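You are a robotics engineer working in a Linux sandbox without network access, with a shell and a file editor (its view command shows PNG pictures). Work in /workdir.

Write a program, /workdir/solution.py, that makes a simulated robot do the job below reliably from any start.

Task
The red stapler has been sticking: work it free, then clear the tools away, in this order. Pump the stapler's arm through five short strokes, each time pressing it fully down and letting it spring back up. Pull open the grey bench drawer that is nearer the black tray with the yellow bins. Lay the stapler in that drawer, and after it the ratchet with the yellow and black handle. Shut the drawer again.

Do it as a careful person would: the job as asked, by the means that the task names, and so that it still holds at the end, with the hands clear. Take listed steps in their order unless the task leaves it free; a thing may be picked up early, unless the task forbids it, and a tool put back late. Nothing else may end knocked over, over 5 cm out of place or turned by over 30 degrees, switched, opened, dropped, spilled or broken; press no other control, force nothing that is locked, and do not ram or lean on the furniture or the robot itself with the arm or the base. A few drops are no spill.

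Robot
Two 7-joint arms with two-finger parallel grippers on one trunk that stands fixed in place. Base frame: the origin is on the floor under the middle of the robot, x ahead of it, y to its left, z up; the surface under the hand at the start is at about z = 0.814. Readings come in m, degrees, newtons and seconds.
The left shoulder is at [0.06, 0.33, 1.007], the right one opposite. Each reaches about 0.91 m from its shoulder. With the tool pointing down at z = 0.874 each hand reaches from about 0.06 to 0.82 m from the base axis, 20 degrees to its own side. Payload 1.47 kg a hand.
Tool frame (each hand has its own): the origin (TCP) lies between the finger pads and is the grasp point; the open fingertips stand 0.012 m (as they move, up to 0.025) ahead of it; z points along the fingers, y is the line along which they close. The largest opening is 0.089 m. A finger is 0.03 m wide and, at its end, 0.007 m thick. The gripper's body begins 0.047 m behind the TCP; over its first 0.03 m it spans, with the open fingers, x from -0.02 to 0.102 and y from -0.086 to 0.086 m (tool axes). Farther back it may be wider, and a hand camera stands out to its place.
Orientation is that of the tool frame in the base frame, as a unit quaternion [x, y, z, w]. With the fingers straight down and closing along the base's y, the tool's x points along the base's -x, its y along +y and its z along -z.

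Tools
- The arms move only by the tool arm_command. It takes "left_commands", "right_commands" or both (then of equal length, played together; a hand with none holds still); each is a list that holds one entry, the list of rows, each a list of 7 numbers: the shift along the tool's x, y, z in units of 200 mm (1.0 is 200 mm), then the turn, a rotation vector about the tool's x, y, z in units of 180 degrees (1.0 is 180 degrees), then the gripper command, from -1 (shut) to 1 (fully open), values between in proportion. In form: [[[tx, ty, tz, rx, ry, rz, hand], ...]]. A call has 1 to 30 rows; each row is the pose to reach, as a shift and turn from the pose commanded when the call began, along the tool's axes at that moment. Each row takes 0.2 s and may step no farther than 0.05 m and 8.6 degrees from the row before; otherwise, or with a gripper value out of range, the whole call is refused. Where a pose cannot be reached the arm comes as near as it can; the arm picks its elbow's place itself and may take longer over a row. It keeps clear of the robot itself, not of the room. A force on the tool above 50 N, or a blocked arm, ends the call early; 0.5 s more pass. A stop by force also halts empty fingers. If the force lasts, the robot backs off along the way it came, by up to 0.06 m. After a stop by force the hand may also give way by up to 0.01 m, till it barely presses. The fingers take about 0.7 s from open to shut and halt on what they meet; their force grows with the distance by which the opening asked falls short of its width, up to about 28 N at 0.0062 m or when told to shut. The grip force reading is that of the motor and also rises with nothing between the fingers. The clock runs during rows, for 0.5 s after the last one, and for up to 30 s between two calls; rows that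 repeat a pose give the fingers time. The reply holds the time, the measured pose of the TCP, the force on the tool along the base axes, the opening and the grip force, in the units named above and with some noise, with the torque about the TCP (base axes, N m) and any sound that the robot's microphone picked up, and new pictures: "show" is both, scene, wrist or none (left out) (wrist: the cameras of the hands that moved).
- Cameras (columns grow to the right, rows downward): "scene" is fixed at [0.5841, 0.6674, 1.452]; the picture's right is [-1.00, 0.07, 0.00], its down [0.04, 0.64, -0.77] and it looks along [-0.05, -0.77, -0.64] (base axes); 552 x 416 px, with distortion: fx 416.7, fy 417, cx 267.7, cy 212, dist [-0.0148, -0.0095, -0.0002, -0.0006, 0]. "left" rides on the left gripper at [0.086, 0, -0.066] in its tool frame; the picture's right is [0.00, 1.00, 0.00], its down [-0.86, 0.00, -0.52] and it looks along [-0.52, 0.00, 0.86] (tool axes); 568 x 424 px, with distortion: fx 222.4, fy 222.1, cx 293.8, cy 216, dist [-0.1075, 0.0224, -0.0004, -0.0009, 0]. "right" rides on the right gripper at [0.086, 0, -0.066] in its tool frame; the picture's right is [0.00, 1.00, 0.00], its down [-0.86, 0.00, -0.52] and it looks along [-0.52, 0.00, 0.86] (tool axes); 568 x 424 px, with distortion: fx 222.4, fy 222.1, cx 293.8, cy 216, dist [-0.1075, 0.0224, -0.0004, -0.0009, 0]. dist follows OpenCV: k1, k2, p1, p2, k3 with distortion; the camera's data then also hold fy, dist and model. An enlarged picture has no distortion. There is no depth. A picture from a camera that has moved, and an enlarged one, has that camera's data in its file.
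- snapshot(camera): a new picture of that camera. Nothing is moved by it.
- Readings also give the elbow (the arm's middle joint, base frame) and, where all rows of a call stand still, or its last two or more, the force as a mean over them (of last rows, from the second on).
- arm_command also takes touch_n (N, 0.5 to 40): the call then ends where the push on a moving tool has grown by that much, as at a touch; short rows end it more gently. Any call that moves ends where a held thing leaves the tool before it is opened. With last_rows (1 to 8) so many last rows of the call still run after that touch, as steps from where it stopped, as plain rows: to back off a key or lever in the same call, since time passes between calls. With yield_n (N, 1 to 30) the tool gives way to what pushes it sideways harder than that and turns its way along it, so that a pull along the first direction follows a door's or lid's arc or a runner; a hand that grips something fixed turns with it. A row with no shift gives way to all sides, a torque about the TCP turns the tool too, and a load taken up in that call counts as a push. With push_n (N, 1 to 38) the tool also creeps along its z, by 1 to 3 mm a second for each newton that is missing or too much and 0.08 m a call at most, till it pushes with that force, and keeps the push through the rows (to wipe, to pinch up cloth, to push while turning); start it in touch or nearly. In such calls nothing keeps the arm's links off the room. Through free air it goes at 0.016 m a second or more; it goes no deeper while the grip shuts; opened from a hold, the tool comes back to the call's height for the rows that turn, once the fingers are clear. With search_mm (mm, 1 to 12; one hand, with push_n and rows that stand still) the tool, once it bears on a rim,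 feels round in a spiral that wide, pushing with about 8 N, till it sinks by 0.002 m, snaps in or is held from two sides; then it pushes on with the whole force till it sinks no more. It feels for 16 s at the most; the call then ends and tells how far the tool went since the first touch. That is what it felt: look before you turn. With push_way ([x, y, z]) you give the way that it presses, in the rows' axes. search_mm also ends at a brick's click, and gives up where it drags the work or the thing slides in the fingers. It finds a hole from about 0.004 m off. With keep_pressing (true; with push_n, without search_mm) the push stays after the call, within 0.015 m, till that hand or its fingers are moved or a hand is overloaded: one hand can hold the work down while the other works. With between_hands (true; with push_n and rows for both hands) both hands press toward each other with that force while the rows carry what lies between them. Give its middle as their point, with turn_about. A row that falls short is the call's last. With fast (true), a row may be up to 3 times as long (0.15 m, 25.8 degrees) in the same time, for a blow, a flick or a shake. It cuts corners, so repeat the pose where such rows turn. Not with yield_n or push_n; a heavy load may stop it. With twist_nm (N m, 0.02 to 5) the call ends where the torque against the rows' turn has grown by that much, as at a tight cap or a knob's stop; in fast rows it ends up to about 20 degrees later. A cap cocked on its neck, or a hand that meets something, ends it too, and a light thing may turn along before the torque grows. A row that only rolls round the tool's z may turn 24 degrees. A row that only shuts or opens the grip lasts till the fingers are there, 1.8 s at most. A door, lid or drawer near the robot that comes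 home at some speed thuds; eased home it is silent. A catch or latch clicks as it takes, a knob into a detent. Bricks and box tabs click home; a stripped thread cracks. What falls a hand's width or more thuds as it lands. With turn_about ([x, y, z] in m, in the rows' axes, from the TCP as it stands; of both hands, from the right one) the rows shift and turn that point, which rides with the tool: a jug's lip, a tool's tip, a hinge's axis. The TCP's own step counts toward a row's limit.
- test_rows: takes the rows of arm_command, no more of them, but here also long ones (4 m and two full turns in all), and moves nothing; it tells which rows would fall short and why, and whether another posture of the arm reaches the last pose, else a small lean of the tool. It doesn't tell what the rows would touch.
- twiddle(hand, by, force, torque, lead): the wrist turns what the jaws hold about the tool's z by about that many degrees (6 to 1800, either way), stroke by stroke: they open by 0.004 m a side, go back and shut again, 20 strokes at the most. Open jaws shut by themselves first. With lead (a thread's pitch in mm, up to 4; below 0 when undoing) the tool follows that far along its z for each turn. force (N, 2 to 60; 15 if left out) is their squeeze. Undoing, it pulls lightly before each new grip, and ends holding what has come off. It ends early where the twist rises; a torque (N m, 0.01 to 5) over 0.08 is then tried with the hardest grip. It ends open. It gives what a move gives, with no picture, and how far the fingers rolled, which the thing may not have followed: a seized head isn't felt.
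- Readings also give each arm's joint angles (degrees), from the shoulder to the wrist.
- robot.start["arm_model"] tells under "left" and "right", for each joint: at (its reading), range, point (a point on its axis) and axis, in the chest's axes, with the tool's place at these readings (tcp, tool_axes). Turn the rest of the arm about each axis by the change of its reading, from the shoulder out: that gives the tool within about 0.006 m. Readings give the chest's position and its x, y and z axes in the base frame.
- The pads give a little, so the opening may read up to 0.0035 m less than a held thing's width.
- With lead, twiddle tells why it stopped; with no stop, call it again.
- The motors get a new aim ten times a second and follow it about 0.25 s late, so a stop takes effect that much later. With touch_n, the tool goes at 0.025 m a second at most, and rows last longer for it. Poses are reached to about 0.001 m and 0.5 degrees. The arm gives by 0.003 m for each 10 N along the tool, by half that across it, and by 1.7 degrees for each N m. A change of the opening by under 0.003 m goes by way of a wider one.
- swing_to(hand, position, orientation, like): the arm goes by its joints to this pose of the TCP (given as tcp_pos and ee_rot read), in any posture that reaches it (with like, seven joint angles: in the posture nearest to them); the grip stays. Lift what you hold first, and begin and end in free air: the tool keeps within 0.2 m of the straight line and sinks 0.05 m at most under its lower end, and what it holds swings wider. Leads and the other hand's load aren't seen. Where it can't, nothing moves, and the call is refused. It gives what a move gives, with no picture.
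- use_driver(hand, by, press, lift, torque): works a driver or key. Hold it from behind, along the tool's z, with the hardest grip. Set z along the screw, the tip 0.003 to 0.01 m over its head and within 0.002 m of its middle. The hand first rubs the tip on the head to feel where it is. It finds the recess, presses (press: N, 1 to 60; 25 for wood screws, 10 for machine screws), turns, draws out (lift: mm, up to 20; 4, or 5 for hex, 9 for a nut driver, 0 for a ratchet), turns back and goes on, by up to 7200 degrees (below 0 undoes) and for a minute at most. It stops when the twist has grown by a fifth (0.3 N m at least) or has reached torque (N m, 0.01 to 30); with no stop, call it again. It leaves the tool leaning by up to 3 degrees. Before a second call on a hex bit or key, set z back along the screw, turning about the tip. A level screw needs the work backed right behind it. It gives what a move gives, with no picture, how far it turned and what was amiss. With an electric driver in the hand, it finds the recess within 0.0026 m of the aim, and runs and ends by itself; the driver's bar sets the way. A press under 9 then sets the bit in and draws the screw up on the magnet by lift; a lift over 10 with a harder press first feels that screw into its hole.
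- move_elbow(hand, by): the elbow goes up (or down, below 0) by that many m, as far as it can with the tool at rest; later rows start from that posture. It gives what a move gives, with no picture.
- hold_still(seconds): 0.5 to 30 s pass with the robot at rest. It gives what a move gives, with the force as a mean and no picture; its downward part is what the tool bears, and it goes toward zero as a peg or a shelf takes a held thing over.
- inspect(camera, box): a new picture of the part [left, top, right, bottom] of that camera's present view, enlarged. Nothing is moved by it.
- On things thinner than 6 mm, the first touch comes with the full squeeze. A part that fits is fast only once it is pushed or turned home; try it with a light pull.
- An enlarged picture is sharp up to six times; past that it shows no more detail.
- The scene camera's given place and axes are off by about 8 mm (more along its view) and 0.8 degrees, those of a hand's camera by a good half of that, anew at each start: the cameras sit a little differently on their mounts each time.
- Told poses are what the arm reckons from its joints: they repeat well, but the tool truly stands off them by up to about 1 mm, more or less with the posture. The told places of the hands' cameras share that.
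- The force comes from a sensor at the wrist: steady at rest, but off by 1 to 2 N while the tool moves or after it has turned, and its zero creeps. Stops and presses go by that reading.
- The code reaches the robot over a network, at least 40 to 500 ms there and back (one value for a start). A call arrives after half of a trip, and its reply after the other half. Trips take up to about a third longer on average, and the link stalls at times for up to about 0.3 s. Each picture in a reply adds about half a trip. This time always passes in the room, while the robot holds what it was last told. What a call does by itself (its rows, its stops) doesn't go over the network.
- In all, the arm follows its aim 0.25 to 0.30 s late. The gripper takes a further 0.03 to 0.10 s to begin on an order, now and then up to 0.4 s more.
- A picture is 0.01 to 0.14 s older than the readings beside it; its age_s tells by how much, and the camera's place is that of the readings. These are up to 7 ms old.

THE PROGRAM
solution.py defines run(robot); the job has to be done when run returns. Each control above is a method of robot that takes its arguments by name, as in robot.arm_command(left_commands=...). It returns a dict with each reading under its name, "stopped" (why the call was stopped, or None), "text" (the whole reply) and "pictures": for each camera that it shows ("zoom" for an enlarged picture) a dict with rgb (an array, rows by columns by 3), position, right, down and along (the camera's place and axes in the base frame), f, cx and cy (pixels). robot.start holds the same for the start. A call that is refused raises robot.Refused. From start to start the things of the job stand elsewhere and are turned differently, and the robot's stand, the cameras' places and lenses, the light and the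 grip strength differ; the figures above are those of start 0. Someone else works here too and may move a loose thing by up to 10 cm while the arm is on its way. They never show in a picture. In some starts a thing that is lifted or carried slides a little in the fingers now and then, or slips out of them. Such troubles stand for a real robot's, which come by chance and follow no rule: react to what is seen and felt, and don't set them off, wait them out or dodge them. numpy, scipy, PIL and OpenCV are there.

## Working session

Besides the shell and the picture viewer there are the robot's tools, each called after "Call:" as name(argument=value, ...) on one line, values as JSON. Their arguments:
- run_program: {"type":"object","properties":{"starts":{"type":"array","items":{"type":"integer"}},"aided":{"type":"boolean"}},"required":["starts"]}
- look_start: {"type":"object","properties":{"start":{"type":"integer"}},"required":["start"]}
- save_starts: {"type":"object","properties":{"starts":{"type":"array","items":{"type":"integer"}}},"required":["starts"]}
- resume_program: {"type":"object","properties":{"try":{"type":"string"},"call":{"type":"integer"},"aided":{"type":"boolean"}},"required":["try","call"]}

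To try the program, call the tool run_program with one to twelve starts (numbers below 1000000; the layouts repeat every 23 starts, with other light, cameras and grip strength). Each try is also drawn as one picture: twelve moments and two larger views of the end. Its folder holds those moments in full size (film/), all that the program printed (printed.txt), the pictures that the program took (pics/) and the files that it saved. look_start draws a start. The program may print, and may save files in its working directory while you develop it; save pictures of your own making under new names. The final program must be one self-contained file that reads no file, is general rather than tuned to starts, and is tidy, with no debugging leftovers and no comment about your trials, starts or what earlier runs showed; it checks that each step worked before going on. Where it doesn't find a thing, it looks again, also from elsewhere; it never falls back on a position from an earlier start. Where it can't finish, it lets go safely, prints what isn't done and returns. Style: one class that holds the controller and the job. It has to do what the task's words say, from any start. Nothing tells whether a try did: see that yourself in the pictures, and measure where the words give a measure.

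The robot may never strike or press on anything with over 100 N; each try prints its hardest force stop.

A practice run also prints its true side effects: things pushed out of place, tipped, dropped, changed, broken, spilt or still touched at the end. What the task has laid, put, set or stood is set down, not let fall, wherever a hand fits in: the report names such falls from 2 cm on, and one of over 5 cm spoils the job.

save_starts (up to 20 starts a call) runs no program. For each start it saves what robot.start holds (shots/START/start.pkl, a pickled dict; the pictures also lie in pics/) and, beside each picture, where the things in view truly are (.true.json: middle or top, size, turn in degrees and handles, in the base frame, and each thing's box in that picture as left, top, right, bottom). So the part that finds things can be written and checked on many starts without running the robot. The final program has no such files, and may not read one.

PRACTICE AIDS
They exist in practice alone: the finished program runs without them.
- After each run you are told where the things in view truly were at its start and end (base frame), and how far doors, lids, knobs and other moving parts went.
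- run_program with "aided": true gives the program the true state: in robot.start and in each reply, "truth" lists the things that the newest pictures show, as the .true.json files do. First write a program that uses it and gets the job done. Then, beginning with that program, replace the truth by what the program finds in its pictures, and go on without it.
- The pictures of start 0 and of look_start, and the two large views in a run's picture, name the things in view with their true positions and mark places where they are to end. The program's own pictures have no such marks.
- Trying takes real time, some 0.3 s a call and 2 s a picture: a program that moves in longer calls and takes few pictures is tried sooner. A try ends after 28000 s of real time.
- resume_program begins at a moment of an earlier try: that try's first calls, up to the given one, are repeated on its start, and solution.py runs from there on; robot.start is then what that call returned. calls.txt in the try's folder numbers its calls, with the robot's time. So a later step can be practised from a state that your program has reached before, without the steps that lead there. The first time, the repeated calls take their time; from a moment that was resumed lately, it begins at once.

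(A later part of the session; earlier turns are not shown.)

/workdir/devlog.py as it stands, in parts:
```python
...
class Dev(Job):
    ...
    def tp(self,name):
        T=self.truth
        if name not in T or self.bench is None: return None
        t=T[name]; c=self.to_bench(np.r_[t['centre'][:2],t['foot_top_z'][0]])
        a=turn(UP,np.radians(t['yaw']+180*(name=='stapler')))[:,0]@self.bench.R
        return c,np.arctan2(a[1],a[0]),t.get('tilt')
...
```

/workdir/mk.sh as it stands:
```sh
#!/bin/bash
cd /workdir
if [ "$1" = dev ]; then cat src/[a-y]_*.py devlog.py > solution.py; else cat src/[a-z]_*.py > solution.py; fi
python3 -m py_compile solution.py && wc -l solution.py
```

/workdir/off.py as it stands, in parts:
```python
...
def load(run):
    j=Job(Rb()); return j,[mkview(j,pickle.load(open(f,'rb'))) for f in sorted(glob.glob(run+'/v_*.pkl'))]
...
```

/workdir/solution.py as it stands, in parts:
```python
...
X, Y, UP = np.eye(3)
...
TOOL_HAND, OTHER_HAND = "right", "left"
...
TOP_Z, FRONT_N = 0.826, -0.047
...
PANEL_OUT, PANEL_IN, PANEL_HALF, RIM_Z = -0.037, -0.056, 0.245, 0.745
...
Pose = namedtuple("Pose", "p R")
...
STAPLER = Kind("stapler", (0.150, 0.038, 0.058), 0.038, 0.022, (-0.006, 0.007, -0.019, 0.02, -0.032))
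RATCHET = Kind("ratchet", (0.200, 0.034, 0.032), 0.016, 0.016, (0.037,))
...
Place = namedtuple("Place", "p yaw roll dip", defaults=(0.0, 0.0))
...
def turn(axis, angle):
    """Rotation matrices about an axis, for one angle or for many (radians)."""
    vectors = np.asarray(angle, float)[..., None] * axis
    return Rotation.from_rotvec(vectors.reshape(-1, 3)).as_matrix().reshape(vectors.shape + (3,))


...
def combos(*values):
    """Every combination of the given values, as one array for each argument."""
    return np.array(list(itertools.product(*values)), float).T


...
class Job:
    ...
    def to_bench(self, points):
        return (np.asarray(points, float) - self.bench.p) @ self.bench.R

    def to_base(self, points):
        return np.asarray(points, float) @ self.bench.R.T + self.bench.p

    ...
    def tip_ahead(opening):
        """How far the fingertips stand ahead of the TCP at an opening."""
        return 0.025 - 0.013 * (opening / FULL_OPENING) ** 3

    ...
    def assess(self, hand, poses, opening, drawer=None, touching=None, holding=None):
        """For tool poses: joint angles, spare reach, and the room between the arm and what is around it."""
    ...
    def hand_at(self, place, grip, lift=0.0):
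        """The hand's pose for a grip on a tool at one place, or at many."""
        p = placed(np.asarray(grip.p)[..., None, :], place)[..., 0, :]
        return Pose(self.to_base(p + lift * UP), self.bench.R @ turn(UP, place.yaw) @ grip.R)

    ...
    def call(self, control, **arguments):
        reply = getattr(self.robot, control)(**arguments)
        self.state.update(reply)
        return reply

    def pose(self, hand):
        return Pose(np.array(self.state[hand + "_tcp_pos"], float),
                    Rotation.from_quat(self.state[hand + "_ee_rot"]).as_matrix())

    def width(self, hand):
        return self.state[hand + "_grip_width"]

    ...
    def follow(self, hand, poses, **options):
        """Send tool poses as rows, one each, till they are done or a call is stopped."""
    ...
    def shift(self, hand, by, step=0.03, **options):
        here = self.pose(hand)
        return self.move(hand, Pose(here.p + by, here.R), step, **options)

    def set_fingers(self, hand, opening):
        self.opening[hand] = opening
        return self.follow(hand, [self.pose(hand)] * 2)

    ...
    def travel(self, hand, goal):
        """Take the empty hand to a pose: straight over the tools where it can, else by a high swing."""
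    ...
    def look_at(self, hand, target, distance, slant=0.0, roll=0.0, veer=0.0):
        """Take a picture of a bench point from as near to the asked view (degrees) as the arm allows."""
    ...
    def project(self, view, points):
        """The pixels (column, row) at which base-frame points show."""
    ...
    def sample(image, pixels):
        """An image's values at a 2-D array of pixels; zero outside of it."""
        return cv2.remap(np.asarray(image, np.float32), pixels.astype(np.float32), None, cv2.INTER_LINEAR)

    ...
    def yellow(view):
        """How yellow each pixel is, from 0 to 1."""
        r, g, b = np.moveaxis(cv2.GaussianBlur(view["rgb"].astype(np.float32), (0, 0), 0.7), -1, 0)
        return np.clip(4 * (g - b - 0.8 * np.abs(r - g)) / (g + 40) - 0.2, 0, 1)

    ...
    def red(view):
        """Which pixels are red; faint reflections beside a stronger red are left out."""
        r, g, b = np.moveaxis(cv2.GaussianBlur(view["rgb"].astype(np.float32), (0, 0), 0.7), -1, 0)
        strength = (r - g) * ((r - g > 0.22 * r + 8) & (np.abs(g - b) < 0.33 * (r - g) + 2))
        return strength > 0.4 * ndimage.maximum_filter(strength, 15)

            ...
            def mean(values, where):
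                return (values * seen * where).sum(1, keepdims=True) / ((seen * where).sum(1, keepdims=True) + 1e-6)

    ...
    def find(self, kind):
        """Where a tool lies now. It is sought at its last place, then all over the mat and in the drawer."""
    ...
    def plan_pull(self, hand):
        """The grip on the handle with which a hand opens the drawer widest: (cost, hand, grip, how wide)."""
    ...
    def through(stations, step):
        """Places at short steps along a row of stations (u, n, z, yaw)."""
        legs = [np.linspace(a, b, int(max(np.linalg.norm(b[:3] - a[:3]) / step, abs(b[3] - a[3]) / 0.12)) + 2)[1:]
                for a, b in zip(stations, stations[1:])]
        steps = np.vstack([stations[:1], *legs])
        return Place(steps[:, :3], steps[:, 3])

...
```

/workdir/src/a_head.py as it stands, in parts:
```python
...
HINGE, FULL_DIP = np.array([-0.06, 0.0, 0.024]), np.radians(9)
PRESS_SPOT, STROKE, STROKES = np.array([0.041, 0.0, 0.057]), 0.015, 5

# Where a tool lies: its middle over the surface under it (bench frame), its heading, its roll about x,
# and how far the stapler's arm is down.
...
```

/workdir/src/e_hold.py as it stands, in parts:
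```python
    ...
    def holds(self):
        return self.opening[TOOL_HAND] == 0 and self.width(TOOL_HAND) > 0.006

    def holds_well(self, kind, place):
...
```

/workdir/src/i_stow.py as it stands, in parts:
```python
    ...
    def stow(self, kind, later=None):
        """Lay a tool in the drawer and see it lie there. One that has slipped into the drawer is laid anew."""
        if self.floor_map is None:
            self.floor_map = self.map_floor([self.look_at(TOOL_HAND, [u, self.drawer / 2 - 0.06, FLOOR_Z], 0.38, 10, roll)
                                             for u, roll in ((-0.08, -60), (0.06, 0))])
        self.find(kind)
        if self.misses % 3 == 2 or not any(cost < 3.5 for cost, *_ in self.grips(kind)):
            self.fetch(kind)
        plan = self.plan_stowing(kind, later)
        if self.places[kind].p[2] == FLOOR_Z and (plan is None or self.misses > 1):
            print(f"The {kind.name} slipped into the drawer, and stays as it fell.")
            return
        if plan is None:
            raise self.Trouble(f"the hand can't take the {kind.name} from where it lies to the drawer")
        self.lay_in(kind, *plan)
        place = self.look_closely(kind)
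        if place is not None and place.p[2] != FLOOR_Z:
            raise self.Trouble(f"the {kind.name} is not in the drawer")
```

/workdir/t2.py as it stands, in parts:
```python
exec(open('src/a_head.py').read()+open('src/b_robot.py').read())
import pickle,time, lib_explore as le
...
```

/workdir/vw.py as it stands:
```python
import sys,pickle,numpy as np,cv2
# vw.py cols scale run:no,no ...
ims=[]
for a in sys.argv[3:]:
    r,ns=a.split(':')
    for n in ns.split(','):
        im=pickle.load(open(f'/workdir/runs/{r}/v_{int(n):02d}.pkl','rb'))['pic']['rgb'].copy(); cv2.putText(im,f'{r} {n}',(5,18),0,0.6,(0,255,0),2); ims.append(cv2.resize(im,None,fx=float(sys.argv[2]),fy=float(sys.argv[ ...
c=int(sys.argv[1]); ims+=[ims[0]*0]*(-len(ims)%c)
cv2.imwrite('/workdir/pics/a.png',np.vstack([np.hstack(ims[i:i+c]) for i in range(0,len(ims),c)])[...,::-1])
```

```bash
cd /workdir && cat > src/h_slip.py <<'P'

    # ------------------------------------------------------------------ a tool that stands on end in the drawer

    def spot_upright(self, kind):
        """The highest point over the drawer at which pictures from all round show a tool's colour, or None."""
        columns = combos(np.arange(-0.28, 0.28, 0.005), np.arange(FRONT_N, self.drawer, 0.005), [0]).T
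        points = columns + np.arange(RIM_Z - 0.03, TOP_Z + 0.03, 0.005)[:, None, None] * UP
        votes = np.zeros(points.shape[:2])
        for u, n in itertools.product((-0.17, 0.0), (0.02, 0.13)):
            view = self.look_at(TOOL_HAND, [u, n, RIM_Z], 0.32)
            colour = self.red(view) if kind is STAPLER else self.yellow(view) > 0.5
            votes += self.sample(colour, self.project(view, self.to_base(points)))
        found = points[votes >= 3]
        return found[found[:, 2] >= np.percentile(found[:, 2], 70)].mean(axis=0) if len(found) > 30 else None

    def tip_over(self, kind):
        """Nudge a tool that leans on a wall of the drawer toward the middle, so that it comes to lie."""
        top = self.spot_upright(kind)
        if top is None:
            return
        heading, flip, lean = combos(np.arange(12) * np.pi / 6, (-np.pi / 2, np.pi / 2), np.radians([0, -20, 20]))
        ways = turn(UP, heading)[..., 0]
        R = self.bench.R @ turn(UP, heading + flip) @ turn(Y, lean) @ turn(X, np.pi)
        top[2] = max(top[2] - 0.025, RIM_Z + 0.012) + self.tip_ahead(0)
        cost = np.linalg.norm((top + 0.1 * ways)[:, :2] - [0, 0.04], axis=1) + 0.02 * np.abs(lean)
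        for along in np.linspace(-0.06, 0.09, 6):
            _, spare, room = self.assess(TOOL_HAND, Pose(self.to_base(top + along * ways), R), 0.0)
            cost[(spare < 0.002) | (room < 0.002)] = np.inf
        if np.isfinite(cost.min()):
            way, R = ways[cost.argmin()], R[cost.argmin()]
            self.set_fingers(TOOL_HAND, 0.0)
            self.travel(TOOL_HAND, Pose(self.to_base(top - 0.06 * way + 0.1 * UP), R))
            self.shift(TOOL_HAND, -0.1 * UP, 0.005, touch_n=5)
            self.shift(TOOL_HAND, self.bench.R @ way * 0.15, 0.005, touch_n=8)
            self.shift(TOOL_HAND, 0.1 * UP)
P
python3 - <<'P'
s=open('/workdir/src/i_stow.py').read()
s=s.replace("""        self.find(kind)
        if self.misses""","""        if kind in self.lifted and kind not in self.places:
            self.tip_over(kind)
        self.find(kind)
        if self.misses""")
open('/workdir/src/i_stow.py','w').write(s)
P
cat > resume.py <<'P'

def run(robot):
    j=Dev(robot if 'arm_model' in robot.start else type('R',(),{'start':{**pickle.load(open('/workdir/shots/0/start.pkl','rb')),**robot.start}}))
    j.robot=robot; j.truth={t['name']:t for t in robot.start.get('truth') or []}
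    d=pickle.load(open(f'/workdir/runs/{RUN}/v_{VIEW:02d}.pkl','rb')); j.truth={**d['truth'],**j.truth}
    j.bench=Pose(*d['bench']); j.mount=d['mount']; j.drawer=d['drawer']; j.floor_map=np.load(f'/workdir/runs/{RUN}/floor.npy')
    _,h,g,_=min((j.plan_pull(hand) for hand in j.arms), key=lambda plan: plan[0]); j.pull=h,g
    j.opening['right']=j.width('right')*(j.width('right')>0.002); j.strokes=5; j.lifted={LOST}
    other=RATCHET if LOST is STAPLER else STAPLER; j.places[other]=Place(*j.tp(other.name)[:2])
    j.survey=j.pump=j.open_drawer=lambda:None
    if LOST is RATCHET:
        st=j.stow; j.stow=lambda k,later=None: st(k) if k is RATCHET else None
    out=sys.stdout; sys.stdout=open('log.txt','w',buffering=1)
    try: j.run()
    finally: sys.stdout=out
P
./mk.sh dev; (echo "RUN,VIEW,LOST='013_start0',17,STAPLER"; cat resume.py) >> solution.py
```

```text
1282 solution.py
```

Call:
resume_program(try="013_start0", call=58, aided=true)

```text
start 0: the program ran to its end; ended at 316 s after 95 calls; force stops 0; side effects: none; picture: runs/015_start0/film.png
truly, at the start (base frame, m): stapler arm middle [0.636, -0.138, 0.867], turned to -0.0 degrees (shut 0.0, open 9.0); right bench drawer middle [0.875, -0.053, 0.679], slid to 0.0 (shut 0.0, open 0.36); stapler middle [0.636, -0.139, 0.842], turned 75.0 degrees; ratchet middle [0.738, -0.373, 0.842], turned 112.0 degrees; parts bin middle [0.378, -0.638, 0.877], turned -134.0 degrees; parts bin middle [0.497, -0.521, 0.877], turned -135.0 degrees
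truly, at the end (base frame, m): right bench drawer middle [0.875, -0.053, 0.679], slid to -0.0 (shut 0.0, open 0.36); ratchet middle [0.765, -0.079, 0.665], turned -120.0 degrees; parts bin middle [0.378, -0.638, 0.877], turned -134.0 degrees; parts bin middle [0.497, -0.521, 0.877], turned -135.0 degrees
truly, parts that move: stapler arm turns from 0 (shut) to 9 (open) degrees: -0 at the start, -0 to 9 on the way, -0 at the end; right bench drawer slides from 0 (shut) to 360 (open) mm: 0 at the start, 0 to 345.6 on the way, -0 at the end; tare key slides from 0 (shut) to 2 (open) mm: -0 at the start, -0 to -0 on the way, -0 at the end; scale power key slides from 0 (shut) to 2 (open) mm: -0 at the start, -0 to -0 on the way, -0 at the end; remote power key slides from 0 (shut) to 2 (open) mm: -0 at the start, -0 to -0 on the way, -0 at the end; down key slides from 0 (shut) to 2 (open) mm: -0 at the start, -0 to -0 on the way, -0 at the end; come key slides from 0 (shut) to 2 (open) mm: -0 at the start, -0 to -0 on the way, -0 at the end; lift key slides from 0 (shut) to 2 (open) mm: -0 at the start, -0 to -0 on the way, -0 at the end
```

```bash
cd /workdir && ./rep.sh 015; sed 's/ M\[[^]]*\]//; s/ q\[[^]]*\]//' runs/015_start0/log.txt | head -48 | cut -c1-200; python3 vw.py 4 0.7 015_start0:0,1,2,3,5,6,8,9
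```

```text
015_start0 [] ERR v4 look_at st  [23.2 9.7 2. ] 165.9 lie; ERR v5 look_at st  [14.4 -6.1 2. ] 166.8 lie; h 0.694; ERR v6 line_up st  [11.8 -7. 2. ] 166.9 lie; ERR v7 holds_well st  [ 1.3 -6.2 1. ] 173.4 lie; ERR v8 look_at st  [ 3.4 -13.2 1. ] 166.5 lie; h 0.871; SLIP 46 t219.1 r lay_in/carry n30 [-0.262 -0.193 0.896] w0.0; !! ratchet did not get to the drawer; h 0.871; END 5 stapler [-0.103 0.061 0.648] tilt 91 ratchet [-0.097 0.206 0.649] tilt 0
1 t127.7 r look_at/travel n19 [-0.2317  0.0354  0.9775] F[0.1, 0.4, 0.4] w0.0 
2 t129.4 r look_at/set_fingers n2 [-0.2316  0.0354  0.9776] F[0.0, 0.0, 0.2] w0.0888 
4 t131.4 r look_at/travel n5 [-0.2328  0.1353  0.977 ] F[0.1, 0.5, 0.0] w0.0888 
6 t133.9 r look_at/travel n8 [-0.0612  0.0334  0.9763] F[0.2, 0.0, -0.1] w0.0888 
8 t136.0 r look_at/travel n5 [-0.063   0.1339  0.9772] F[-0.3, 0.1, 0.2] w0.0888 
10 t138.1 r tip_over/set_fingers n2 [-0.0629  0.1336  0.9771] F[0.1, 0.1, 0.2] w0.0 
11 t141.5 r tip_over/travel n14 [-0.2393  0.0589  0.882 ] F[-0.1, 0.1, 0.5] w0.0 
12 t146.2 r tip_over/shift n20 [-0.2394  0.059   0.7818] F[-0.2, 0.0, -0.2] w0.0 
13 t152.8 r tip_over/shift n30 [-0.0945  0.0589  0.7816] F[0.1, 0.5, 0.5] w0.0 
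14 t153.7 r tip_over/shift n1 [-0.089   0.0582  0.7828] F[0.0, 0.6, 0.0] w0.0 
15 t155.1 r tip_over/shift n4 [-0.0888  0.0592  0.8814] F[0.1, 0.4, -0.9] w0.0 
16 t158.9 r look_at/travel n15 [-0.4033 -0.1305  1.0833] F[0.0, 0.1, 0.0] w0.0 
17 t160.5 r look_at/set_fingers n2 [-0.4033 -0.1302  1.0837] F[0.0, 0.0, 0.0] w0.0883 
   see 4 look_at stapler [-0.0958  0.0646  0.649 ] -126 roll -1.6 dip 0.00 trust 0.01 err [23.2  9.7  2. ] 165.9
19 t164.3 r look_at/travel n13 [-0.173   0.1008  0.9309] F[0.1, 0.0, 0.1] w0.0883 
   see 5 look_at stapler [-0.1047  0.0489  0.649 ] -125 roll -1.6 dip 0.00 trust 0.03 err [14.4 -6.1  2. ] 166.8
   plan x-0.006 [ 0.  0. -1.] [-0.1   0.05] 195.0 h 0.694 3.9s
21 t169.8 r take_hold/set_fingers n2 [-0.173   0.1007  0.9309] F[0.2, 0.0, 0.2] w0.0883 
      in hand [-34.  18. 263.] tilt 102 z [0.647, 0.702] arm -0.0 gf 0.0
22 t173.9 r line_up/travel n17 [-0.1008  0.0541  0.7436] F[0.7, 0.1, 0.9] w0.0883 
   see 6 line_up stapler [-0.1073  0.0479  0.649 ] -125 roll -1.6 dip 0.00 trust 0.17 err [11.8 -7.   2. ] 166.9
24 t178.0 r take_hold/take_hold n15 [-0.104   0.0527  0.6716] F[0.1, 0.3, 0.2] w0.0883 
      in hand [ -7. -14.  -3.] tilt 102 z [0.647, 0.702] arm -0.0 gf 0.2
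25 t180.0 r take_hold/set_fingers n2 [-0.1041  0.0515  0.6727] F[2.5, 0.3, 1.5] w0.0467 heard: thud 
      in hand [-8. -7. -0.] tilt 90 z [0.648, 0.697] arm 9.0 gf 27.5
   see 7 holds_well stapler [-0.1136  0.043   0.649 ] -132 roll -1.6 dip 0.00 trust 0.04 err [ 1.3 -6.2  1. ] 173.4
27 t182.8 r lay_in/carry n9 [-0.0942  0.0534  0.7159] F[0.1, 0.1, -2.4] w0.0467 
      in hand [-8. -8. -0.] tilt 89 z [0.691, 0.74] arm 9.0 gf 27.0
28 t184.2 r lay_in/carry n4 [-0.0945  0.0512  0.7422] F[0.1, 0.2, -2.4] w0.0467 
      in hand [-8. -8.  0.] tilt 90 z [0.718, 0.766] arm 9.0 gf 27.3
29 t186.9 r lay_in/carry n10 [-0.0934  0.0513  0.7081] F[0.3, -0.2, -2.2] w0.0467 
      in hand [-8. -7.  0.] tilt 89 z [0.683, 0.733] arm 9.0 gf 27.5
30 t190.1 r set_down/shift n16 [-0.0936  0.0509  0.6778] F[-0.7, -0.1, -1.0] w0.0467 STOP stopped in row 13 (right hand): touch
      in hand [-8. -8.  3.] tilt 89 z [0.648, 0.702] arm 9.0 gf 27.8
31 t191.9 r set_down/shift n6 [-0.0941  0.0519  0.6726] F[-0.7, -0.6, -1.2] w0.0467 STOP stopped in row 6 (right hand): touch
      in hand [-8. -8.  3.] tilt 89 z [0.649, 0.691] arm 9.0 gf 27.5
32 t193.2 r set_down/set_fingers n2 [-0.094   0.0513  0.673 ] F[0.5, 0.0, 0.5] w0.0592 
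      in hand [ -6. -12.   5.] tilt 91 z [0.648, 0.687] arm -0.0 gf 0.3
33 t194.4 r lay_in/shift n3 [-0.0933  0.0512  0.7029] F[0.0, -0.4, 0.1] w0.0592 
34 t195.7 r lay_in/carry n3 [-0.0948  0.052   0.7171] F[0.4, 0.1, 0.3] w0.0592 
      in hand [ -5. -11.  49.] tilt 91 z [0.648, 0.687] arm -0.0 gf 0.1
35 t199.2 r look_at/travel n14 [-0.1609  0.1049  0.9319] F[0.1, 0.1, 0.0] w0.0592 
36 t200.7 r look_at/set_fingers n2 [-0.1609  0.1047  0.9317] F[0.1, 0.0, 0.3] w0.0888 
   see 8 look_at stapler [-0.0995  0.048   0.649 ] -174 roll -1.6 dip 0.00 trust 0.07 err [  3.4 -13.2   1. ] 166.5
38 t205.2 r look_at/travel n15 [-0.3649 -0.2825  1.0133] F[0.2, 0.6, 0.3] w0.0888 
   see 9 look_at ratchet [-0.3237 -0.3298  0.826 ] 67 roll 0.0 dip 0.00 trust 0.60 err [-0.2 -0.8 -0. ] -0.4
   plan x0.037 [ 0.  0. -1.] [-0.1    0.204] 195.0 h 0.871 1.0s
40 t207.9 r take_hold/set_fingers n2 [-0.3648 -0.2822  1.0134] F[0.3, 0.2, 0.2] w0.044 
```

View /workdir/pics/a.png

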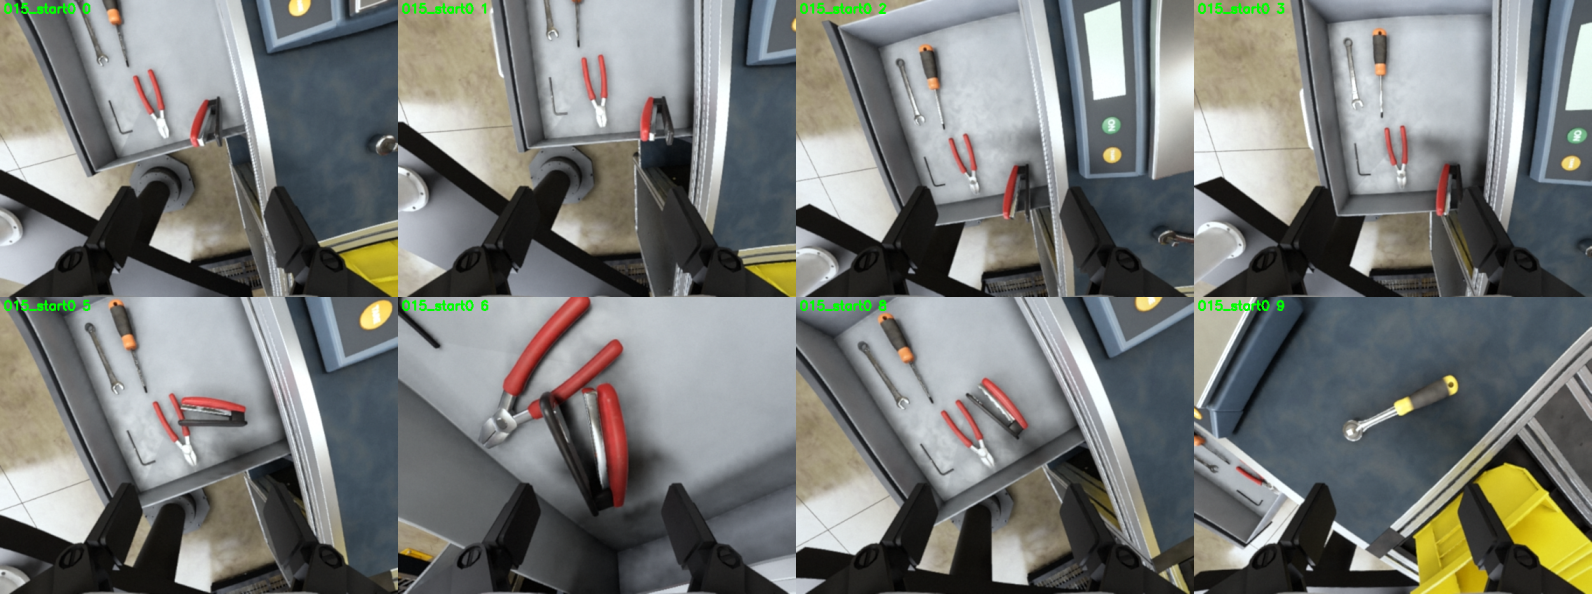

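```bash
cd /workdir && python3 - <<'P'
s=open('src/e_hold.py').read()
s=s.replace("""        return self.opening[TOOL_HAND] == 0 and self.width(TOOL_HAND) > 0.006
""","""        return self.state[TOOL_HAND + "_gripper_force"] > 2 and self.width(TOOL_HAND) > 0.006
""")
s=s.replace("""            self.set_fingers(TOOL_HAND, 0.0)
""","""            self.set_fingers(TOOL_HAND, SIDE_GRIP if place.roll else 0.0)
""")
open('src/e_hold.py','w').write(s)
s=open('src/a_head.py').read()
s=s.replace("""0.057]), 0.015, 5
""","""0.057]), 0.015, 5
SIDE_GRIP = 0.049  # an opening that holds a stapler on its side without making a stroke
""")
open('src/a_head.py','w').write(s)
P
cat > droplog.py <<'P'

import os,re
class Drop(Dev):
    def pump(self): pass
    def carry(self,grip,stations,step,**o):
        if self.inhand==self.victim and step==0.02 and self.holds():
            self.victim=None
            way=self.through(stations,step); poses=[Pose(*p) for p in zip(*self.hand_at(way,grip))]
            ok=np.flatnonzero(way.p[:,1]>-0.075); k=int(ok[int(len(ok)*self.rng.random()**1.5)])
            if k>10: self.follow('right',poses[:k-8]); poses=poses[k-8:]; k=8
            poses=poses[:k+2]; here=self.pose('right')
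            rows=[[*((p.p-here.p)@here.R/0.2).tolist(),*(Rotation.from_matrix(here.R.T@p.R).as_rotvec()/np.pi).tolist(),-1 if i<k else 1] for i,p in enumerate(poses)]
            self.call('arm_command',right_commands=[rows]); self.set_fingers('right',0.0)
            t=self.tp(self.inhand); print('!! DROPPED',self.inhand,'at',self.to_bench(poses[k].p)[:2].round(2),'->',t[0].round(3),np.degrees(t[1]).round(),'tilt',t[2],'top',self.truth[self.inhand]['foot_top_z'][1])
            return False
        return super().carry(grip,stations,step,**o)
    def spot_upright(self,k):
        r=super().spot_upright(k); print('!! upright',r); return r
def run(robot):
    j=Drop(robot); j.truth={t['name']:t for t in robot.start.get('truth') or []}
    seed=int(robot.start['pictures']['scene']['rgb'].sum()); j.rng=np.random.default_rng(seed); j.victim=('stapler','ratchet')[seed%2]
    out=sys.stdout; sys.stdout=open('log.txt','w',buffering=1)
    try: j.run()
    finally: sys.stdout=out
P
./mk.sh dev; cat droplog.py >> solution.py
```

```text
1283 solution.py
```

Call:
run_program(starts=[56,36,1,2,4,5,6,7], aided=true)

```text
start 56: the program ran to its end; ended at 98 s after 59 calls; force stops 0; side effects: none; picture: runs/016_start56/film.png
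truly, at the start (base frame, m): stapler arm middle [0.836, -0.107, 0.867], turned to -0.0 degrees (shut 0.0, open 9.0); right bench drawer middle [0.706, 0.181, 0.679], slid to 0.0 (shut 0.0, open 0.36); stapler middle [0.835, -0.108, 0.842], turned 40.0 degrees; ratchet middle [0.695, -0.261, 0.842], turned -34.0 degrees; scale power key middle [0.622, 0.14, 0.869], slid to -0.0 (shut 0.0, open 0.002); tare key middle [0.622, 0.1, 0.869], slid to -0.0 (shut 0.0, open 0.002)
truly, at the end (base frame, m): stapler arm middle [0.836, -0.107, 0.867], turned to -0.0 degrees (shut 0.0, open 9.0); right bench drawer middle [0.487, 0.181, 0.679], slid to 0.2189 (shut 0.0, open 0.36); stapler middle [0.835, -0.108, 0.842], turned 40.0 degrees; bench drawer2 top [0.579, 0.181, 0.649], turned -90.0 degrees; ratchet middle [0.695, -0.261, 0.842], turned -34.0 degrees; nut middle [0.63, 0.623, 0.844], turned 25.0 degrees; bolt middle [0.658, 0.457, 0.839], turned 66.0 degrees; nut middle [0.658, 0.632, 0.844], turned 2.0 degrees; nut middle [0.652, 0.665, 0.844], turned -21.0 degrees; steel parts dish middle [0.66, 0.635, 0.847], turned -90.0 degrees; bolt middle [0.684, 0.507, 0.839], turned -176.0 degrees
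truly, parts that move: stapler arm turns from 0 (shut) to 9 (open) degrees: -0 at the start, -0 to -0 on the way, -0 at the end; right bench drawer slides from 0 (shut) to 360 (open) mm: 0 at the start, 0 to 218.9 on the way, 218.9 at the end; scale power key slides from 0 (shut) to 2 (open) mm: -0 at the start, -0 to -0 on the way, -0 at the end; tare key slides from 0 (shut) to 2 (open) mm: -0 at the start, -0 to -0 on the way, -0 at the end; remote power key slides from 0 (shut) to 2 (open) mm: -0 at the start, -0 to -0 on the way, -0 at the end; down key slides from 0 (shut) to 2 (open) mm: -0 at the start, -0 to -0 on the way, -0 at the end; come key slides from 0 (shut) to 2 (open) mm: -0 at the start, -0 to -0 on the way, -0 at the end

start 36: the program ran to its end; ended at 281 s after 152 calls; force stops 0; side effects: stapler was dropped, not set down; stapler was let fall 25 cm into its place; picture: runs/016_start36/film.png
truly, at the start (base frame, m): stapler arm middle [0.735, -0.428, 0.867], turned to -0.0 degrees (shut 0.0, open 9.0); right bench drawer middle [0.627, -0.23, 0.679], slid to 0.0 (shut 0.0, open 0.36); stapler middle [0.736, -0.428, 0.842], turned -158.0 degrees; ratchet middle [0.721, -0.71, 0.842], turned 86.0 degrees; scale power key middle [0.539, -0.2, 0.869], slid to -0.0 (shut 0.0, open 0.002); tare key middle [0.511, -0.228, 0.869], slid to -0.0 (shut 0.0, open 0.002); parts scale middle [0.665, -0.219, 0.863], turned -135.0 degrees; bolt middle [0.788, 0.0, 0.839], turned 21.0 degrees; bolt middle [0.806, -0.032, 0.839], turned -134.0 degrees; bolt stock bin middle [0.835, -0.036, 0.889], turned 45.0 degrees; parts bin middle [0.25, -0.698, 0.877], turned -135.0 degrees
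truly, at the end (base frame, m): stapler arm middle [0.309, -0.088, 0.672], turned to -0.0 degrees (shut 0.0, open 9.0); right bench drawer middle [0.469, -0.072, 0.679], slid to 0.2237 (shut 0.0, open 0.36); stapler middle [0.292, -0.069, 0.669], turned -135.0 degrees; bench drawer2 top [0.534, -0.136, 0.649], turned -135.0 degrees; ratchet middle [0.39, -0.076, 0.665], turned 46.0 degrees; parts bin middle [0.25, -0.698, 0.877], turned -135.0 degrees; tare key middle [0.511, -0.228, 0.869], slid to -0.0 (shut 0.0, open 0.002); parts bin middle [0.131, -0.815, 0.877], turned -134.0 degrees
truly, parts that move: stapler arm turns from 0 (shut) to 9 (open) degrees: -0 at the start, -0 to -0 on the way, -0 at the end; right bench drawer slides from 0 (shut) to 360 (open) mm: 0 at the start, 0 to 223.7 on the way, 223.7 at the end; scale power key slides from 0 (shut) to 2 (open) mm: -0 at the start, -0 to -0 on the way, -0 at the end; tare key slides from 0 (shut) to 2 (open) mm: -0 at the start, -0 to -0 on the way, -0 at the end; down key slides from 0 (shut) to 2 (open) mm: -0 at the start, -0 to -0 on the way, -0 at the end; come key slides from 0 (shut) to 2 (open) mm: -0 at the start, -0 to -0 on the way, -0 at the end; remote power key slides from 0 (shut) to 2 (open) mm: -0 at the start, -0 to -0 on the way, -0 at the end; lift key slides from 0 (shut) to 2 (open) mm: -0 at the start, -0 to -0 on the way, -0 at the end

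start 1: the program ran to its end; ended at 238 s after 112 calls; force stops 0; side effects: ratchet was dropped, not set down; ratchet was let fall 22 cm into its place; picture: runs/016_start1/film.png
truly, at the start (base frame, m): stapler arm middle [0.722, -0.348, 0.867], turned to -0.0 degrees (shut 0.0, open 9.0); right bench drawer middle [0.945, -0.053, 0.679], slid to 0.0 (shut 0.0, open 0.36); stapler middle [0.723, -0.348, 0.842], turned 172.0 degrees; ratchet middle [0.627, -0.21, 0.842], turned 38.0 degrees; parts bin middle [0.449, -0.638, 0.877], turned -134.0 degrees; parts bin middle [0.568, -0.521, 0.877], turned -135.0 degrees
truly, at the end (base frame, m): stapler arm middle [0.938, -0.188, 0.69], turned to -0.0 degrees (shut 0.0, open 9.0); right bench drawer middle [0.945, -0.053, 0.679], slid to -0.0 (shut 0.0, open 0.36); parts bin middle [0.449, -0.638, 0.877], turned -134.0 degrees; parts bin middle [0.568, -0.521, 0.877], turned -135.0 degrees
truly, parts that move: stapler arm turns from 0 (shut) to 9 (open) degrees: -0 at the start, -0 to -0 on the way, -0 at the end; right bench drawer slides from 0 (shut) to 360 (open) mm: 0 at the start, 0 to 347.1 on the way, -0 at the end; tare key slides from 0 (shut) to 2 (open) mm: -0 at the start, -0 to -0 on the way, -0 at the end; scale power key slides from 0 (shut) to 2 (open) mm: -0 at the start, -0 to -0 on the way, -0 at the end; remote power key slides from 0 (shut) to 2 (open) mm: -0 at the start, -0 to -0 on the way, -0 at the end; down key slides from 0 (shut) to 2 (open) mm: -0 at the start, -0 to -0 on the way, -0 at the end

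start 2: the program ran to its end; ended at 233 s after 97 calls; force stops 0; side effects: ratchet was dropped, not set down; picture: runs/016_start2/film.png
truly, at the start (base frame, m): stapler arm middle [0.764, -0.137, 0.867], turned to -0.0 degrees (shut 0.0, open 9.0); right bench drawer middle [0.981, -0.018, 0.679], slid to 0.0 (shut 0.0, open 0.36); stapler middle [0.763, -0.136, 0.842], turned -15.0 degrees; ratchet middle [0.627, -0.28, 0.842], turned 147.0 degrees
truly, at the end (base frame, m): stapler arm middle [0.966, -0.167, 0.69], turned to -0.0 degrees (shut 0.0, open 9.0); right bench drawer middle [0.981, -0.018, 0.679], slid to 0.0 (shut 0.0, open 0.36); parts bin middle [0.484, -0.603, 0.877], turned -134.0 degrees; parts bin middle [0.603, -0.486, 0.877], turned -135.0 degrees
truly, parts that move: stapler arm turns from 0 (shut) to 9 (open) degrees: -0 at the start, -0 to -0 on the way, -0 at the end; right bench drawer slides from 0 (shut) to 360 (open) mm: 0 at the start, 0 to 345.2 on the way, 0 at the end; tare key slides from 0 (shut) to 2 (open) mm: -0 at the start, -0 to -0 on the way, -0 at the end; scale power key slides from 0 (shut) to 2 (open) mm: -0 at the start, -0 to -0 on the way, -0 at the end; remote power key slides from 0 (shut) to 2 (open) mm: -0 at the start, -0 to -0 on the way, -0 at the end; down key slides from 0 (shut) to 2 (open) mm: -0 at the start, -0 to -0 on the way, -0 at the end; lift key slides from 0 (shut) to 2 (open) mm: -0 at the start, -0 to -0 on the way, -0 at the end; come key slides from 0 (shut) to 2 (open) mm: -0 at the start, -0 to -0 on the way, -0 at the end

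start 4: the program ran to its end; ended at 353 s after 147 calls; force stops 0; side effects: none; picture: runs/016_start4/film.png
truly, at the start (base frame, m): stapler arm middle [0.919, -0.38, 0.867], turned to -0.0 degrees (shut 0.0, open 9.0); right bench drawer middle [0.91, -0.018, 0.679], slid to 0.0 (shut 0.0, open 0.36); stapler middle [0.917, -0.38, 0.842], turned -5.0 degrees; ratchet middle [0.65, -0.242, 0.842], turned 70.0 degrees; parts bin middle [0.533, -0.486, 0.877], turned -135.0 degrees; parts bin middle [0.414, -0.603, 0.877], turned -134.0 degrees
truly, at the end (base frame, m): right bench drawer middle [0.91, -0.018, 0.679], slid to 0.0 (shut 0.0, open 0.36); parts bin middle [0.414, -0.603, 0.877], turned -134.0 degrees; parts bin middle [0.533, -0.486, 0.877], turned -135.0 degrees
truly, parts that move: stapler arm turns from 0 (shut) to 9 (open) degrees: -0 at the start, -0 to 7.6 on the way, -0 at the end; right bench drawer slides from 0 (shut) to 360 (open) mm: 0 at the start, 0 to 345.3 on the way, 0 at the end; tare key slides from 0 (shut) to 2 (open) mm: -0 at the start, -0 to -0 on the way, -0 at the end; scale power key slides from 0 (shut) to 2 (open) mm: -0 at the start, -0 to -0 on the way, -0 at the end; remote power key slides from 0 (shut) to 2 (open) mm: -0 at the start, -0 to -0 on the way, -0 at the end; down key slides from 0 (shut) to 2 (open) mm: -0 at the start, -0 to -0 on the way, -0 at the end; lift key slides from 0 (shut) to 2 (open) mm: -0 at the start, -0 to -0 on the way, -0 at the end; come key slides from 0 (shut) to 2 (open) mm: -0 at the start, -0 to -0 on the way, -0 at the end

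start 5: the program ran to its end; ended at 236 s after 121 calls; force stops 0; side effects: none; picture: runs/016_start5/film.png
truly, at the start (base frame, m): stapler arm middle [0.631, -0.367, 0.867], turned to -0.0 degrees (shut 0.0, open 9.0); right bench drawer middle [0.91, -0.088, 0.679], slid to 0.0 (shut 0.0, open 0.36); stapler middle [0.632, -0.366, 0.842], turned -122.0 degrees; ratchet middle [0.757, -0.467, 0.842], turned 146.0 degrees; parts bin middle [0.414, -0.674, 0.877], turned -134.0 degrees; parts bin middle [0.533, -0.556, 0.877], turned -135.0 degrees
truly, at the end (base frame, m): right bench drawer middle [0.91, -0.088, 0.679], slid to -0.0 (shut 0.0, open 0.36); parts bin middle [0.414, -0.674, 0.877], turned -134.0 degrees; parts bin middle [0.533, -0.556, 0.877], turned -135.0 degrees
truly, parts that move: stapler arm turns from 0 (shut) to 9 (open) degrees: -0 at the start, -0 to -0 on the way, -0 at the end; right bench drawer slides from 0 (shut) to 360 (open) mm: 0 at the start, 0 to 345.3 on the way, -0 at the end; tare key slides from 0 (shut) to 2 (open) mm: -0 at the start, -0 to -0 on the way, -0 at the end; scale power key slides from 0 (shut) to 2 (open) mm: -0 at the start, -0 to -0 on the way, -0 at the end; remote power key slides from 0 (shut) to 2 (open) mm: -0 at the start, -0 to -0 on the way, -0 at the end; down key slides from 0 (shut) to 2 (open) mm: -0 at the start, -0 to -0 on the way, -0 at the end; lift key slides from 0 (shut) to 2 (open) mm: -0 at the start, -0 to -0 on the way, -0 at the end; come key slides from 0 (shut) to 2 (open) mm: -0 at the start, -0 to -0 on the way, -0 at the end

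start 6: the program ran to its end; ended at 268 s after 119 calls; force stops 0; side effects: none; picture: runs/016_start6/film.png
truly, at the start (base frame, m): stapler arm middle [0.655, -0.266, 0.867], turned to -0.0 degrees (shut 0.0, open 9.0); right bench drawer middle [0.839, -0.018, 0.679], slid to 0.0 (shut 0.0, open 0.36); stapler middle [0.656, -0.266, 0.842], turned -174.0 degrees; ratchet middle [0.554, -0.21, 0.842], turned 50.0 degrees; parts bin middle [0.343, -0.603, 0.877], turned -134.0 degrees; parts bin middle [0.462, -0.486, 0.877], turned -135.0 degrees; tare key middle [0.723, -0.016, 0.869], slid to -0.0 (shut 0.0, open 0.002); scale power key middle [0.751, 0.013, 0.869], slid to -0.0 (shut 0.0, open 0.002)
truly, at the end (base frame, m): right bench drawer middle [0.839, -0.018, 0.679], slid to 0.0 (shut 0.0, open 0.36); parts bin middle [0.343, -0.603, 0.877], turned -134.0 degrees; parts bin middle [0.462, -0.486, 0.877], turned -135.0 degrees
truly, parts that move: stapler arm turns from 0 (shut) to 9 (open) degrees: -0 at the start, -0 to 1.7 on the way, -0 at the end; right bench drawer slides from 0 (shut) to 360 (open) mm: 0 at the start, 0 to 348.1 on the way, 0 at the end; tare key slides from 0 (shut) to 2 (open) mm: -0 at the start, -0 to -0 on the way, -0 at the end; scale power key slides from 0 (shut) to 2 (open) mm: -0 at the start, -0 to -0 on the way, -0 at the end; remote power key slides from 0 (shut) to 2 (open) mm: -0 at the start, -0 to -0 on the way, -0 at the end; down key slides from 0 (shut) to 2 (open) mm: -0 at the start, -0 to -0 on the way, -0 at the end; lift key slides from 0 (shut) to 2 (open) mm: -0 at the start, -0 to -0 on the way, -0 at the end; come key slides from 0 (shut) to 2 (open) mm: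 -0 at the start, -0 to -0 on the way, -0 at the end

start 7: the program ran to its end; ended at 296 s after 139 calls; force stops 0; side effects: none; picture: runs/016_start7/film.png
truly, at the start (base frame, m): stapler arm middle [0.749, -0.349, 0.867], turned to -0.0 degrees (shut 0.0, open 9.0); right bench drawer middle [0.839, -0.088, 0.679], slid to 0.0 (shut 0.0, open 0.36); stapler middle [0.75, -0.35, 0.842], turned 139.0 degrees; ratchet middle [0.656, -0.401, 0.842], turned 137.0 degrees; parts bin middle [0.343, -0.674, 0.877], turned -134.0 degrees; parts bin middle [0.462, -0.556, 0.877], turned -135.0 degrees
truly, at the end (base frame, m): stapler arm middle [0.825, -0.247, 0.69], turned to -0.0 degrees (shut 0.0, open 9.0); right bench drawer middle [0.839, -0.088, 0.679], slid to 0.0 (shut 0.0, open 0.36); parts bin middle [0.462, -0.556, 0.877], turned -135.0 degrees; parts bin middle [0.343, -0.674, 0.877], turned -134.0 degrees
truly, parts that move: stapler arm turns from 0 (shut) to 9 (open) degrees: -0 at the start, -0 to -0 on the way, -0 at the end; right bench drawer slides from 0 (shut) to 360 (open) mm: 0 at the start, 0 to 347.9 on the way, 0 at the end; tare key slides from 0 (shut) to 2 (open) mm: -0 at the start, -0 to -0 on the way, -0 at the end; scale power key slides from 0 (shut) to 2 (open) mm: -0 at the start, -0 to -0 on the way, -0 at the end; down key slides from 0 (shut) to 2 (open) mm: -0 at the start, -0 to -0 on the way, -0 at the end; come key slides from 0 (shut) to 2 (open) mm: -0 at the start, -0 to -0 on the way, -0 at the end; go key slides from 0 (shut) to 2 (open) mm: -0 at the start, -0 to -0 on the way, -0 at the end; remote power key slides from 0 (shut) to 2 (open) mm: -0 at the start, -0 to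 -0 on the way, -0 at the end
```

```bash
cd /workdir && ./rep.sh 016 | sed 's/ERR v[0-9]* [a-z_]* //g; s/miss v[0-9]* look_at/miss/g' | cut -c1-700; grep -h "stays as\|Stopped" runs/016*/log.txt;  sed 's/ M\[[^]]*\]//' runs/016_start56/log.txt | sed -n '/^2[4-9] /,/^40 /p' | head -16 | cut -c1-200; sed 's/ M\[[^]]*\]//' runs/016_start36/log.txt | sed -n '/^END/,$p' | head -16 | cut -c1-200
```

```text
016_start1 [] h 0.896; h 0.871; !! DROPPED ratchet at [-0.07 0.21] -> [-0.103 0.201 0.649] 14.0 tilt 0 top 0.681; !! ratchet did not get to the drawer; !! upright None; h 0.694; ra  [ 3.1 -2.1 0. ] -11.2; END 0 stapler [-0.099 0.058 0.649] tilt 0 ratchet [-0.098 0.205 0.649] tilt 0
016_start2 [] miss st; h 0.871; h 0.871; !! DROPPED ratchet at [-0.21 -0.03] -> [-0.107 -0.042 0.649] 172.0 tilt 0 top 0.681; !! ratchet did not get to the drawer; !! upright None; miss ra; plan None; END 0 stapler [-0.118 0.049 0.649] tilt 0 ratchet [-0.107 -0.042 0.649] tilt 0
016_start36 [] h 0.931; !! DROPPED stapler at [-0.16 0.03] -> [-0.124 0.152 0.649] -0.0 tilt 84 top 0.69; !! stapler did not get to the drawer; !! upright [-0.083 0.033 0.765 ]; st  [ -4.6 -38. 0. ] -175.7 lie; st  [ 1.1 -13. 0. ] -0.1 lie; plan None; h 0.871; miss v18 line_up ra; !! ratchet is no longer where it was; h 0.871; miss v20 line_up ra; ra  [-9.5 -8.9 0. ] 14.1; END 0 stapler [-0.124 0.152 0.649] tilt 84 ratchet [-0.06 0.077 0.649] tilt 0; !! right hand did not get where it was sent; END 0 stapler [-0.124 0.152 0.649] tilt 84 ratchet [-0.06 0.077 0.649] tilt 0; !! right hand did not get where it was sent; END 0 stapler [-0.124 0.152 0.649] tilt 84 ratchet [-0.06 0.077 0.649] tilt 
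016_start4 [] st  [-9.6 -8.6 -0. ] -10.7; h 0.871; st  [ 1. -1.2 -0. ] -0.0 lie; !! DROPPED stapler at [-0.18 -0.03] -> [-0.139 0.178 0.646] -112.0 tilt 100 top 0.71; !! stapler did not get to the drawer; !! upright [-0.091 0.124 0.762]; miss st; st  [-17.1 5.6 3. ] 0.5 lie; st  [-14.5 5.8 3. ] 0.7 lie; h 0.694; st  [-16.8 6.7 3. ] -1.1 lie; st  [-9.3 2.2 3. ] 5.5 lie; SLIP 73 t169.1 r carry/carry n13 [-0.148 0.169 0.721] w0.050; !! stapler did not get to the drawer; !! upright [-0.102 0.125 0.775]; miss st; st  [-17.5 3.1 3. ] 165.2 lie; st  [-14.9 -0.3 3. ] 0.8 lie; h 0.694; miss v27 line_up st; !! stapler is no longer where it was; st  [-39.9 5.8 3. ] -179.4 lie; plan None; h 0.871; miss 
016_start5 [] h 0.871; h 0.871; miss v15 line_up ra; !! ratchet is no longer where it was; h 0.871; !! DROPPED ratchet at [-0.19 -0.03] -> [-0.19 0.088 0.647] -89.0 tilt 91 top 0.694; !! ratchet did not get to the drawer; !! upright None; ra  [8.6 9.8 2. ] -0.7; plan None; END 0 stapler [-0.099 0.043 0.649] tilt 0 ratchet [-0.19 0.088 0.647] tilt 91; !! drawer did not go home; END 0 stapler [-0.098 -0.302 0.649] tilt 0 ratchet [-0.189 -0.257 0.647] tilt 91
016_start56 [] !! right hand did not get where it was sent; !! right hand did not get where it was sent; !! right hand did not get where it was sent
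016_start6 [] st  [-1.7 -1.7 0. ] -1.7 lie; h 0.896; !! DROPPED stapler at [-0.15 0.03] -> [-0.154 0.026 0.649] -51.0 tilt 0 top 0.681; !! stapler did not get to the drawer; !! upright [-0.128 0.053 0.754]; miss st; h 0.754; h 0.871; ra  [0.5 3.8 0. ] 6.1; END 0 stapler [-0.081 0.052 0.649] tilt 0 ratchet [-0.101 0.203 0.649] tilt 0
016_start7 [] h 0.871; !! stapler is no longer where it was; h 0.871; h 0.871; SLIP 66 t155.1 r lay_in/carry n18 [-0.281 -0.162 0.899] w0.0; !! DROPPED ratchet at [-0.19 -0.11] -> [-0.273 -0.19 0.826] 167.0 tilt 0 top 0.858; !! ratchet did not get to the drawer; !! upright None; h 0.871; miss v25 holds_well ra; SLIP 90 t196.3 r carry/carry n30 [-0.214 -0.123 0.900] w0.0; !! ratchet did not get to the drawer; !! upright None; h 0.871; ra  [-0.8 0.9 0. ] -16.8; END 0 stapler [-0.121 0.044 0.649] tilt 0 ratchet [0.038 0.07 0.649] tilt 0
The ratchet slipped into the drawer, and stays as it fell.
The stapler slipped into the drawer, and stays as it fell.
Stopped, since the right hand did not get where it was sent. Not done: shut the drawer.
The stapler slipped into the drawer, and stays as it fell.
The ratchet slipped into the drawer, and stays as it fell.
Stopped, since the right hand did not get where it was sent. Not done: open the drawer; lay the stapler in the drawer; lay the ratchet in the drawer; shut the drawer.
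24 t49.4 r travel/swing_over n7 [0.001  0.2472 0.7446] F[0.0, 0.0, -0.1] w0.0325 q[82, 34, -7, 113, -48, 36, 27] 
25 t50.3 r travel/swing_over n10 [0.001  0.2472 0.7446] F[0.0, 0.0, -0.1] w0.0325 q[82, 34, -7, 113, -48, 36, 27] 
26 t52.0 r travel/swing_over n0 [-0.0004  0.2515  1.0363] F[0.1, -0.1, -0.1] w0.0325 q[79, 8, 2, 102, -32, 68, 2] 
27 t53.5 r travel/swing_over n4 [0.0006 0.2525 0.9264] F[0.1, 0.1, 0.0] w0.0325 q[78, 14, 2, 111, -37, 55, 11] 
28 t54.4 r travel/swing_over n6 [0.0004 0.2526 0.9069] F[0.3, 0.1, -0.2] w0.0325 q[77, 15, 2, 112, -38, 53, 12] 
29 t55.3 r face_handle/travel n5 [0.0003 0.2529 0.9067] F[0.1, 0.0, -0.3] w0.0325 q[77, 15, 2, 112, -38, 53, 12] 
!! TROUBLE the right hand did not get where it was sent
30 t59.0 l park/travel n3 [0.3386 0.1777 1.1068] F[-0.6, -0.3, 0.5] w0.0889 q[-37, -28, 1, 121, 0, 88, -1] 
31 t60.1 r slide_drawer/set_fingers n2 [0.0003 0.2529 0.9067] F[0.2, 0.0, -0.4] w0.0325 q[77, 15, 2, 112, -38, 53, 12] 
32 t61.0 r slide_drawer/swing_over n1 [-0.0003  0.2525  0.926 ] F[0.2, 0.3, -0.2] w0.0325 q[77, 13, 2, 112, -37, 55, 11] 
33 t62.5 r slide_drawer/swing_over n4 [0.0005 0.2535 1.0363] F[0.4, 0.0, -0.2] w0.0325 q[76, 8, 4, 101, -32, 69, 2] 
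34 t63.4 r slide_drawer/swing_over n0 [0.0004 0.2518 1.036 ] F[0.1, 0.0, 0.0] w0.0325 q[76, 8, 4, 101, -32, 69, 2] 
35 t64.9 r slide_drawer/swing_over n4 [-0.0001  0.2508  0.9259] F[0.3, -0.4, -0.5] w0.0325 q[75, 14, 4, 111, -38, 56, 12] 
36 t65.8 r slide_drawer/swing_over n6 [-0.      0.2514  0.9074] F[0.0, 0.1, -0.6] w0.0325 q[75, 15, 4, 112, -39, 53, 13] 
37 t66.9 r face_handle/travel n7 [-0.0004  0.2515  0.906 ] F[0.2, 0.1, -0.5] w0.0325 q[75, 15, 4, 112, -39, 53, 13] 
38 t67.8 r travel/swing_over n1 [-0.0011  0.2516  0.9262] F[0.0, 0.2, 0.0] w0.0325 q[75, 13, 4, 112, -38, 55, 11] 
END 0 stapler [-0.124  0.152  0.649] tilt 84 ratchet [-0.06   0.077  0.649] tilt 0
109 t220.7 l park/travel n3 [0.3197 0.5397 1.1069] F[1.3, -3.4, -0.3] w0.0888 q[-35, -28, 0, 121, 0, 88, -1] 
110 t222.3 r slide_drawer/set_fingers n2 [-0.1216  0.0865  0.9668] F[0.2, -0.3, 0.1] w0.0324 q[16, -38, 20, 154, 18, 47, -14] 
111 t223.2 r slide_drawer/swing_over n1 [-0.1216  0.0865  0.9668] F[0.2, -0.2, 0.1] w0.0324 q[16, -38, 20, 154, 18, 47, -14] 
112 t224.5 r slide_drawer/swing_over n3 [-0.1228  0.086   1.0364] F[0.2, -0.4, -0.3] w0.0324 q[14, -41, 18, 144, 17, 59, -14] 
113 t226.7 r slide_drawer/swing_over n0 [0.0004 0.2658 1.0366] F[-0.1, -0.2, 0.1] w0.0324 q[76, 17, 2, 89, -34, 97, 35] 
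114 t228.2 r slide_drawer/swing_over n4 [-0.0007  0.266   0.9263] F[0.1, -0.3, 0.1] w0.0324 q[74, 21, 3, 100, -35, 84, 43] 
115 t229.5 r slide_drawer/swing_over n6 [-0.0004  0.2653  0.8555] F[0.2, 0.2, -0.1] w0.0324 q[73, 27, 3, 104, -36, 76, 48] 
116 t230.7 r face_handle/travel n5 [-0.0004  0.2658  0.856 ] F[0.1, 0.1, -0.2] w0.0324 q[73, 27, 3, 104, -36, 76, 48] 
117 t232.0 r travel/swing_over n3 [-0.0012  0.2665  0.9256] F[0.1, 0.2, -0.3] w0.0324 q[73, 21, 4, 100, -34, 84, 43] 
118 t233.7 r travel/swing_over n4 [-0.0002  0.2655  1.0365] F[0.3, -0.3, 0.0] w0.0324 q[74, 17, 4, 89, -34, 97, 35] 
119 t234.6 r travel/swing_over n0 [-0.0002  0.2658  1.0361] F[0.0, 0.0, 0.0] w0.0324 q[74, 17, 4, 89, -34, 97, 35] 
120 t236.2 r travel/swing_over n4 [0.0008 0.2651 0.926 ] F[0.3, -0.1, -0.1] w0.0324 q[75, 21, 2, 100, -34, 84, 43] 
121 t237.5 r travel/swing_over n6 [0.0003 0.2658 0.8557] F[0.2, 0.1, -0.2] w0.0324 q[74, 27, 2, 104, -36, 76, 48] 
122 t238.4 r face_handle/travel n4 [0.0004 0.2659 0.8561] F[0.4, -0.1, 0.0] w0.0324 q[74, 27, 2, 104, -36, 76, 48] 
!! TROUBLE the right hand did not get where it was sent
```

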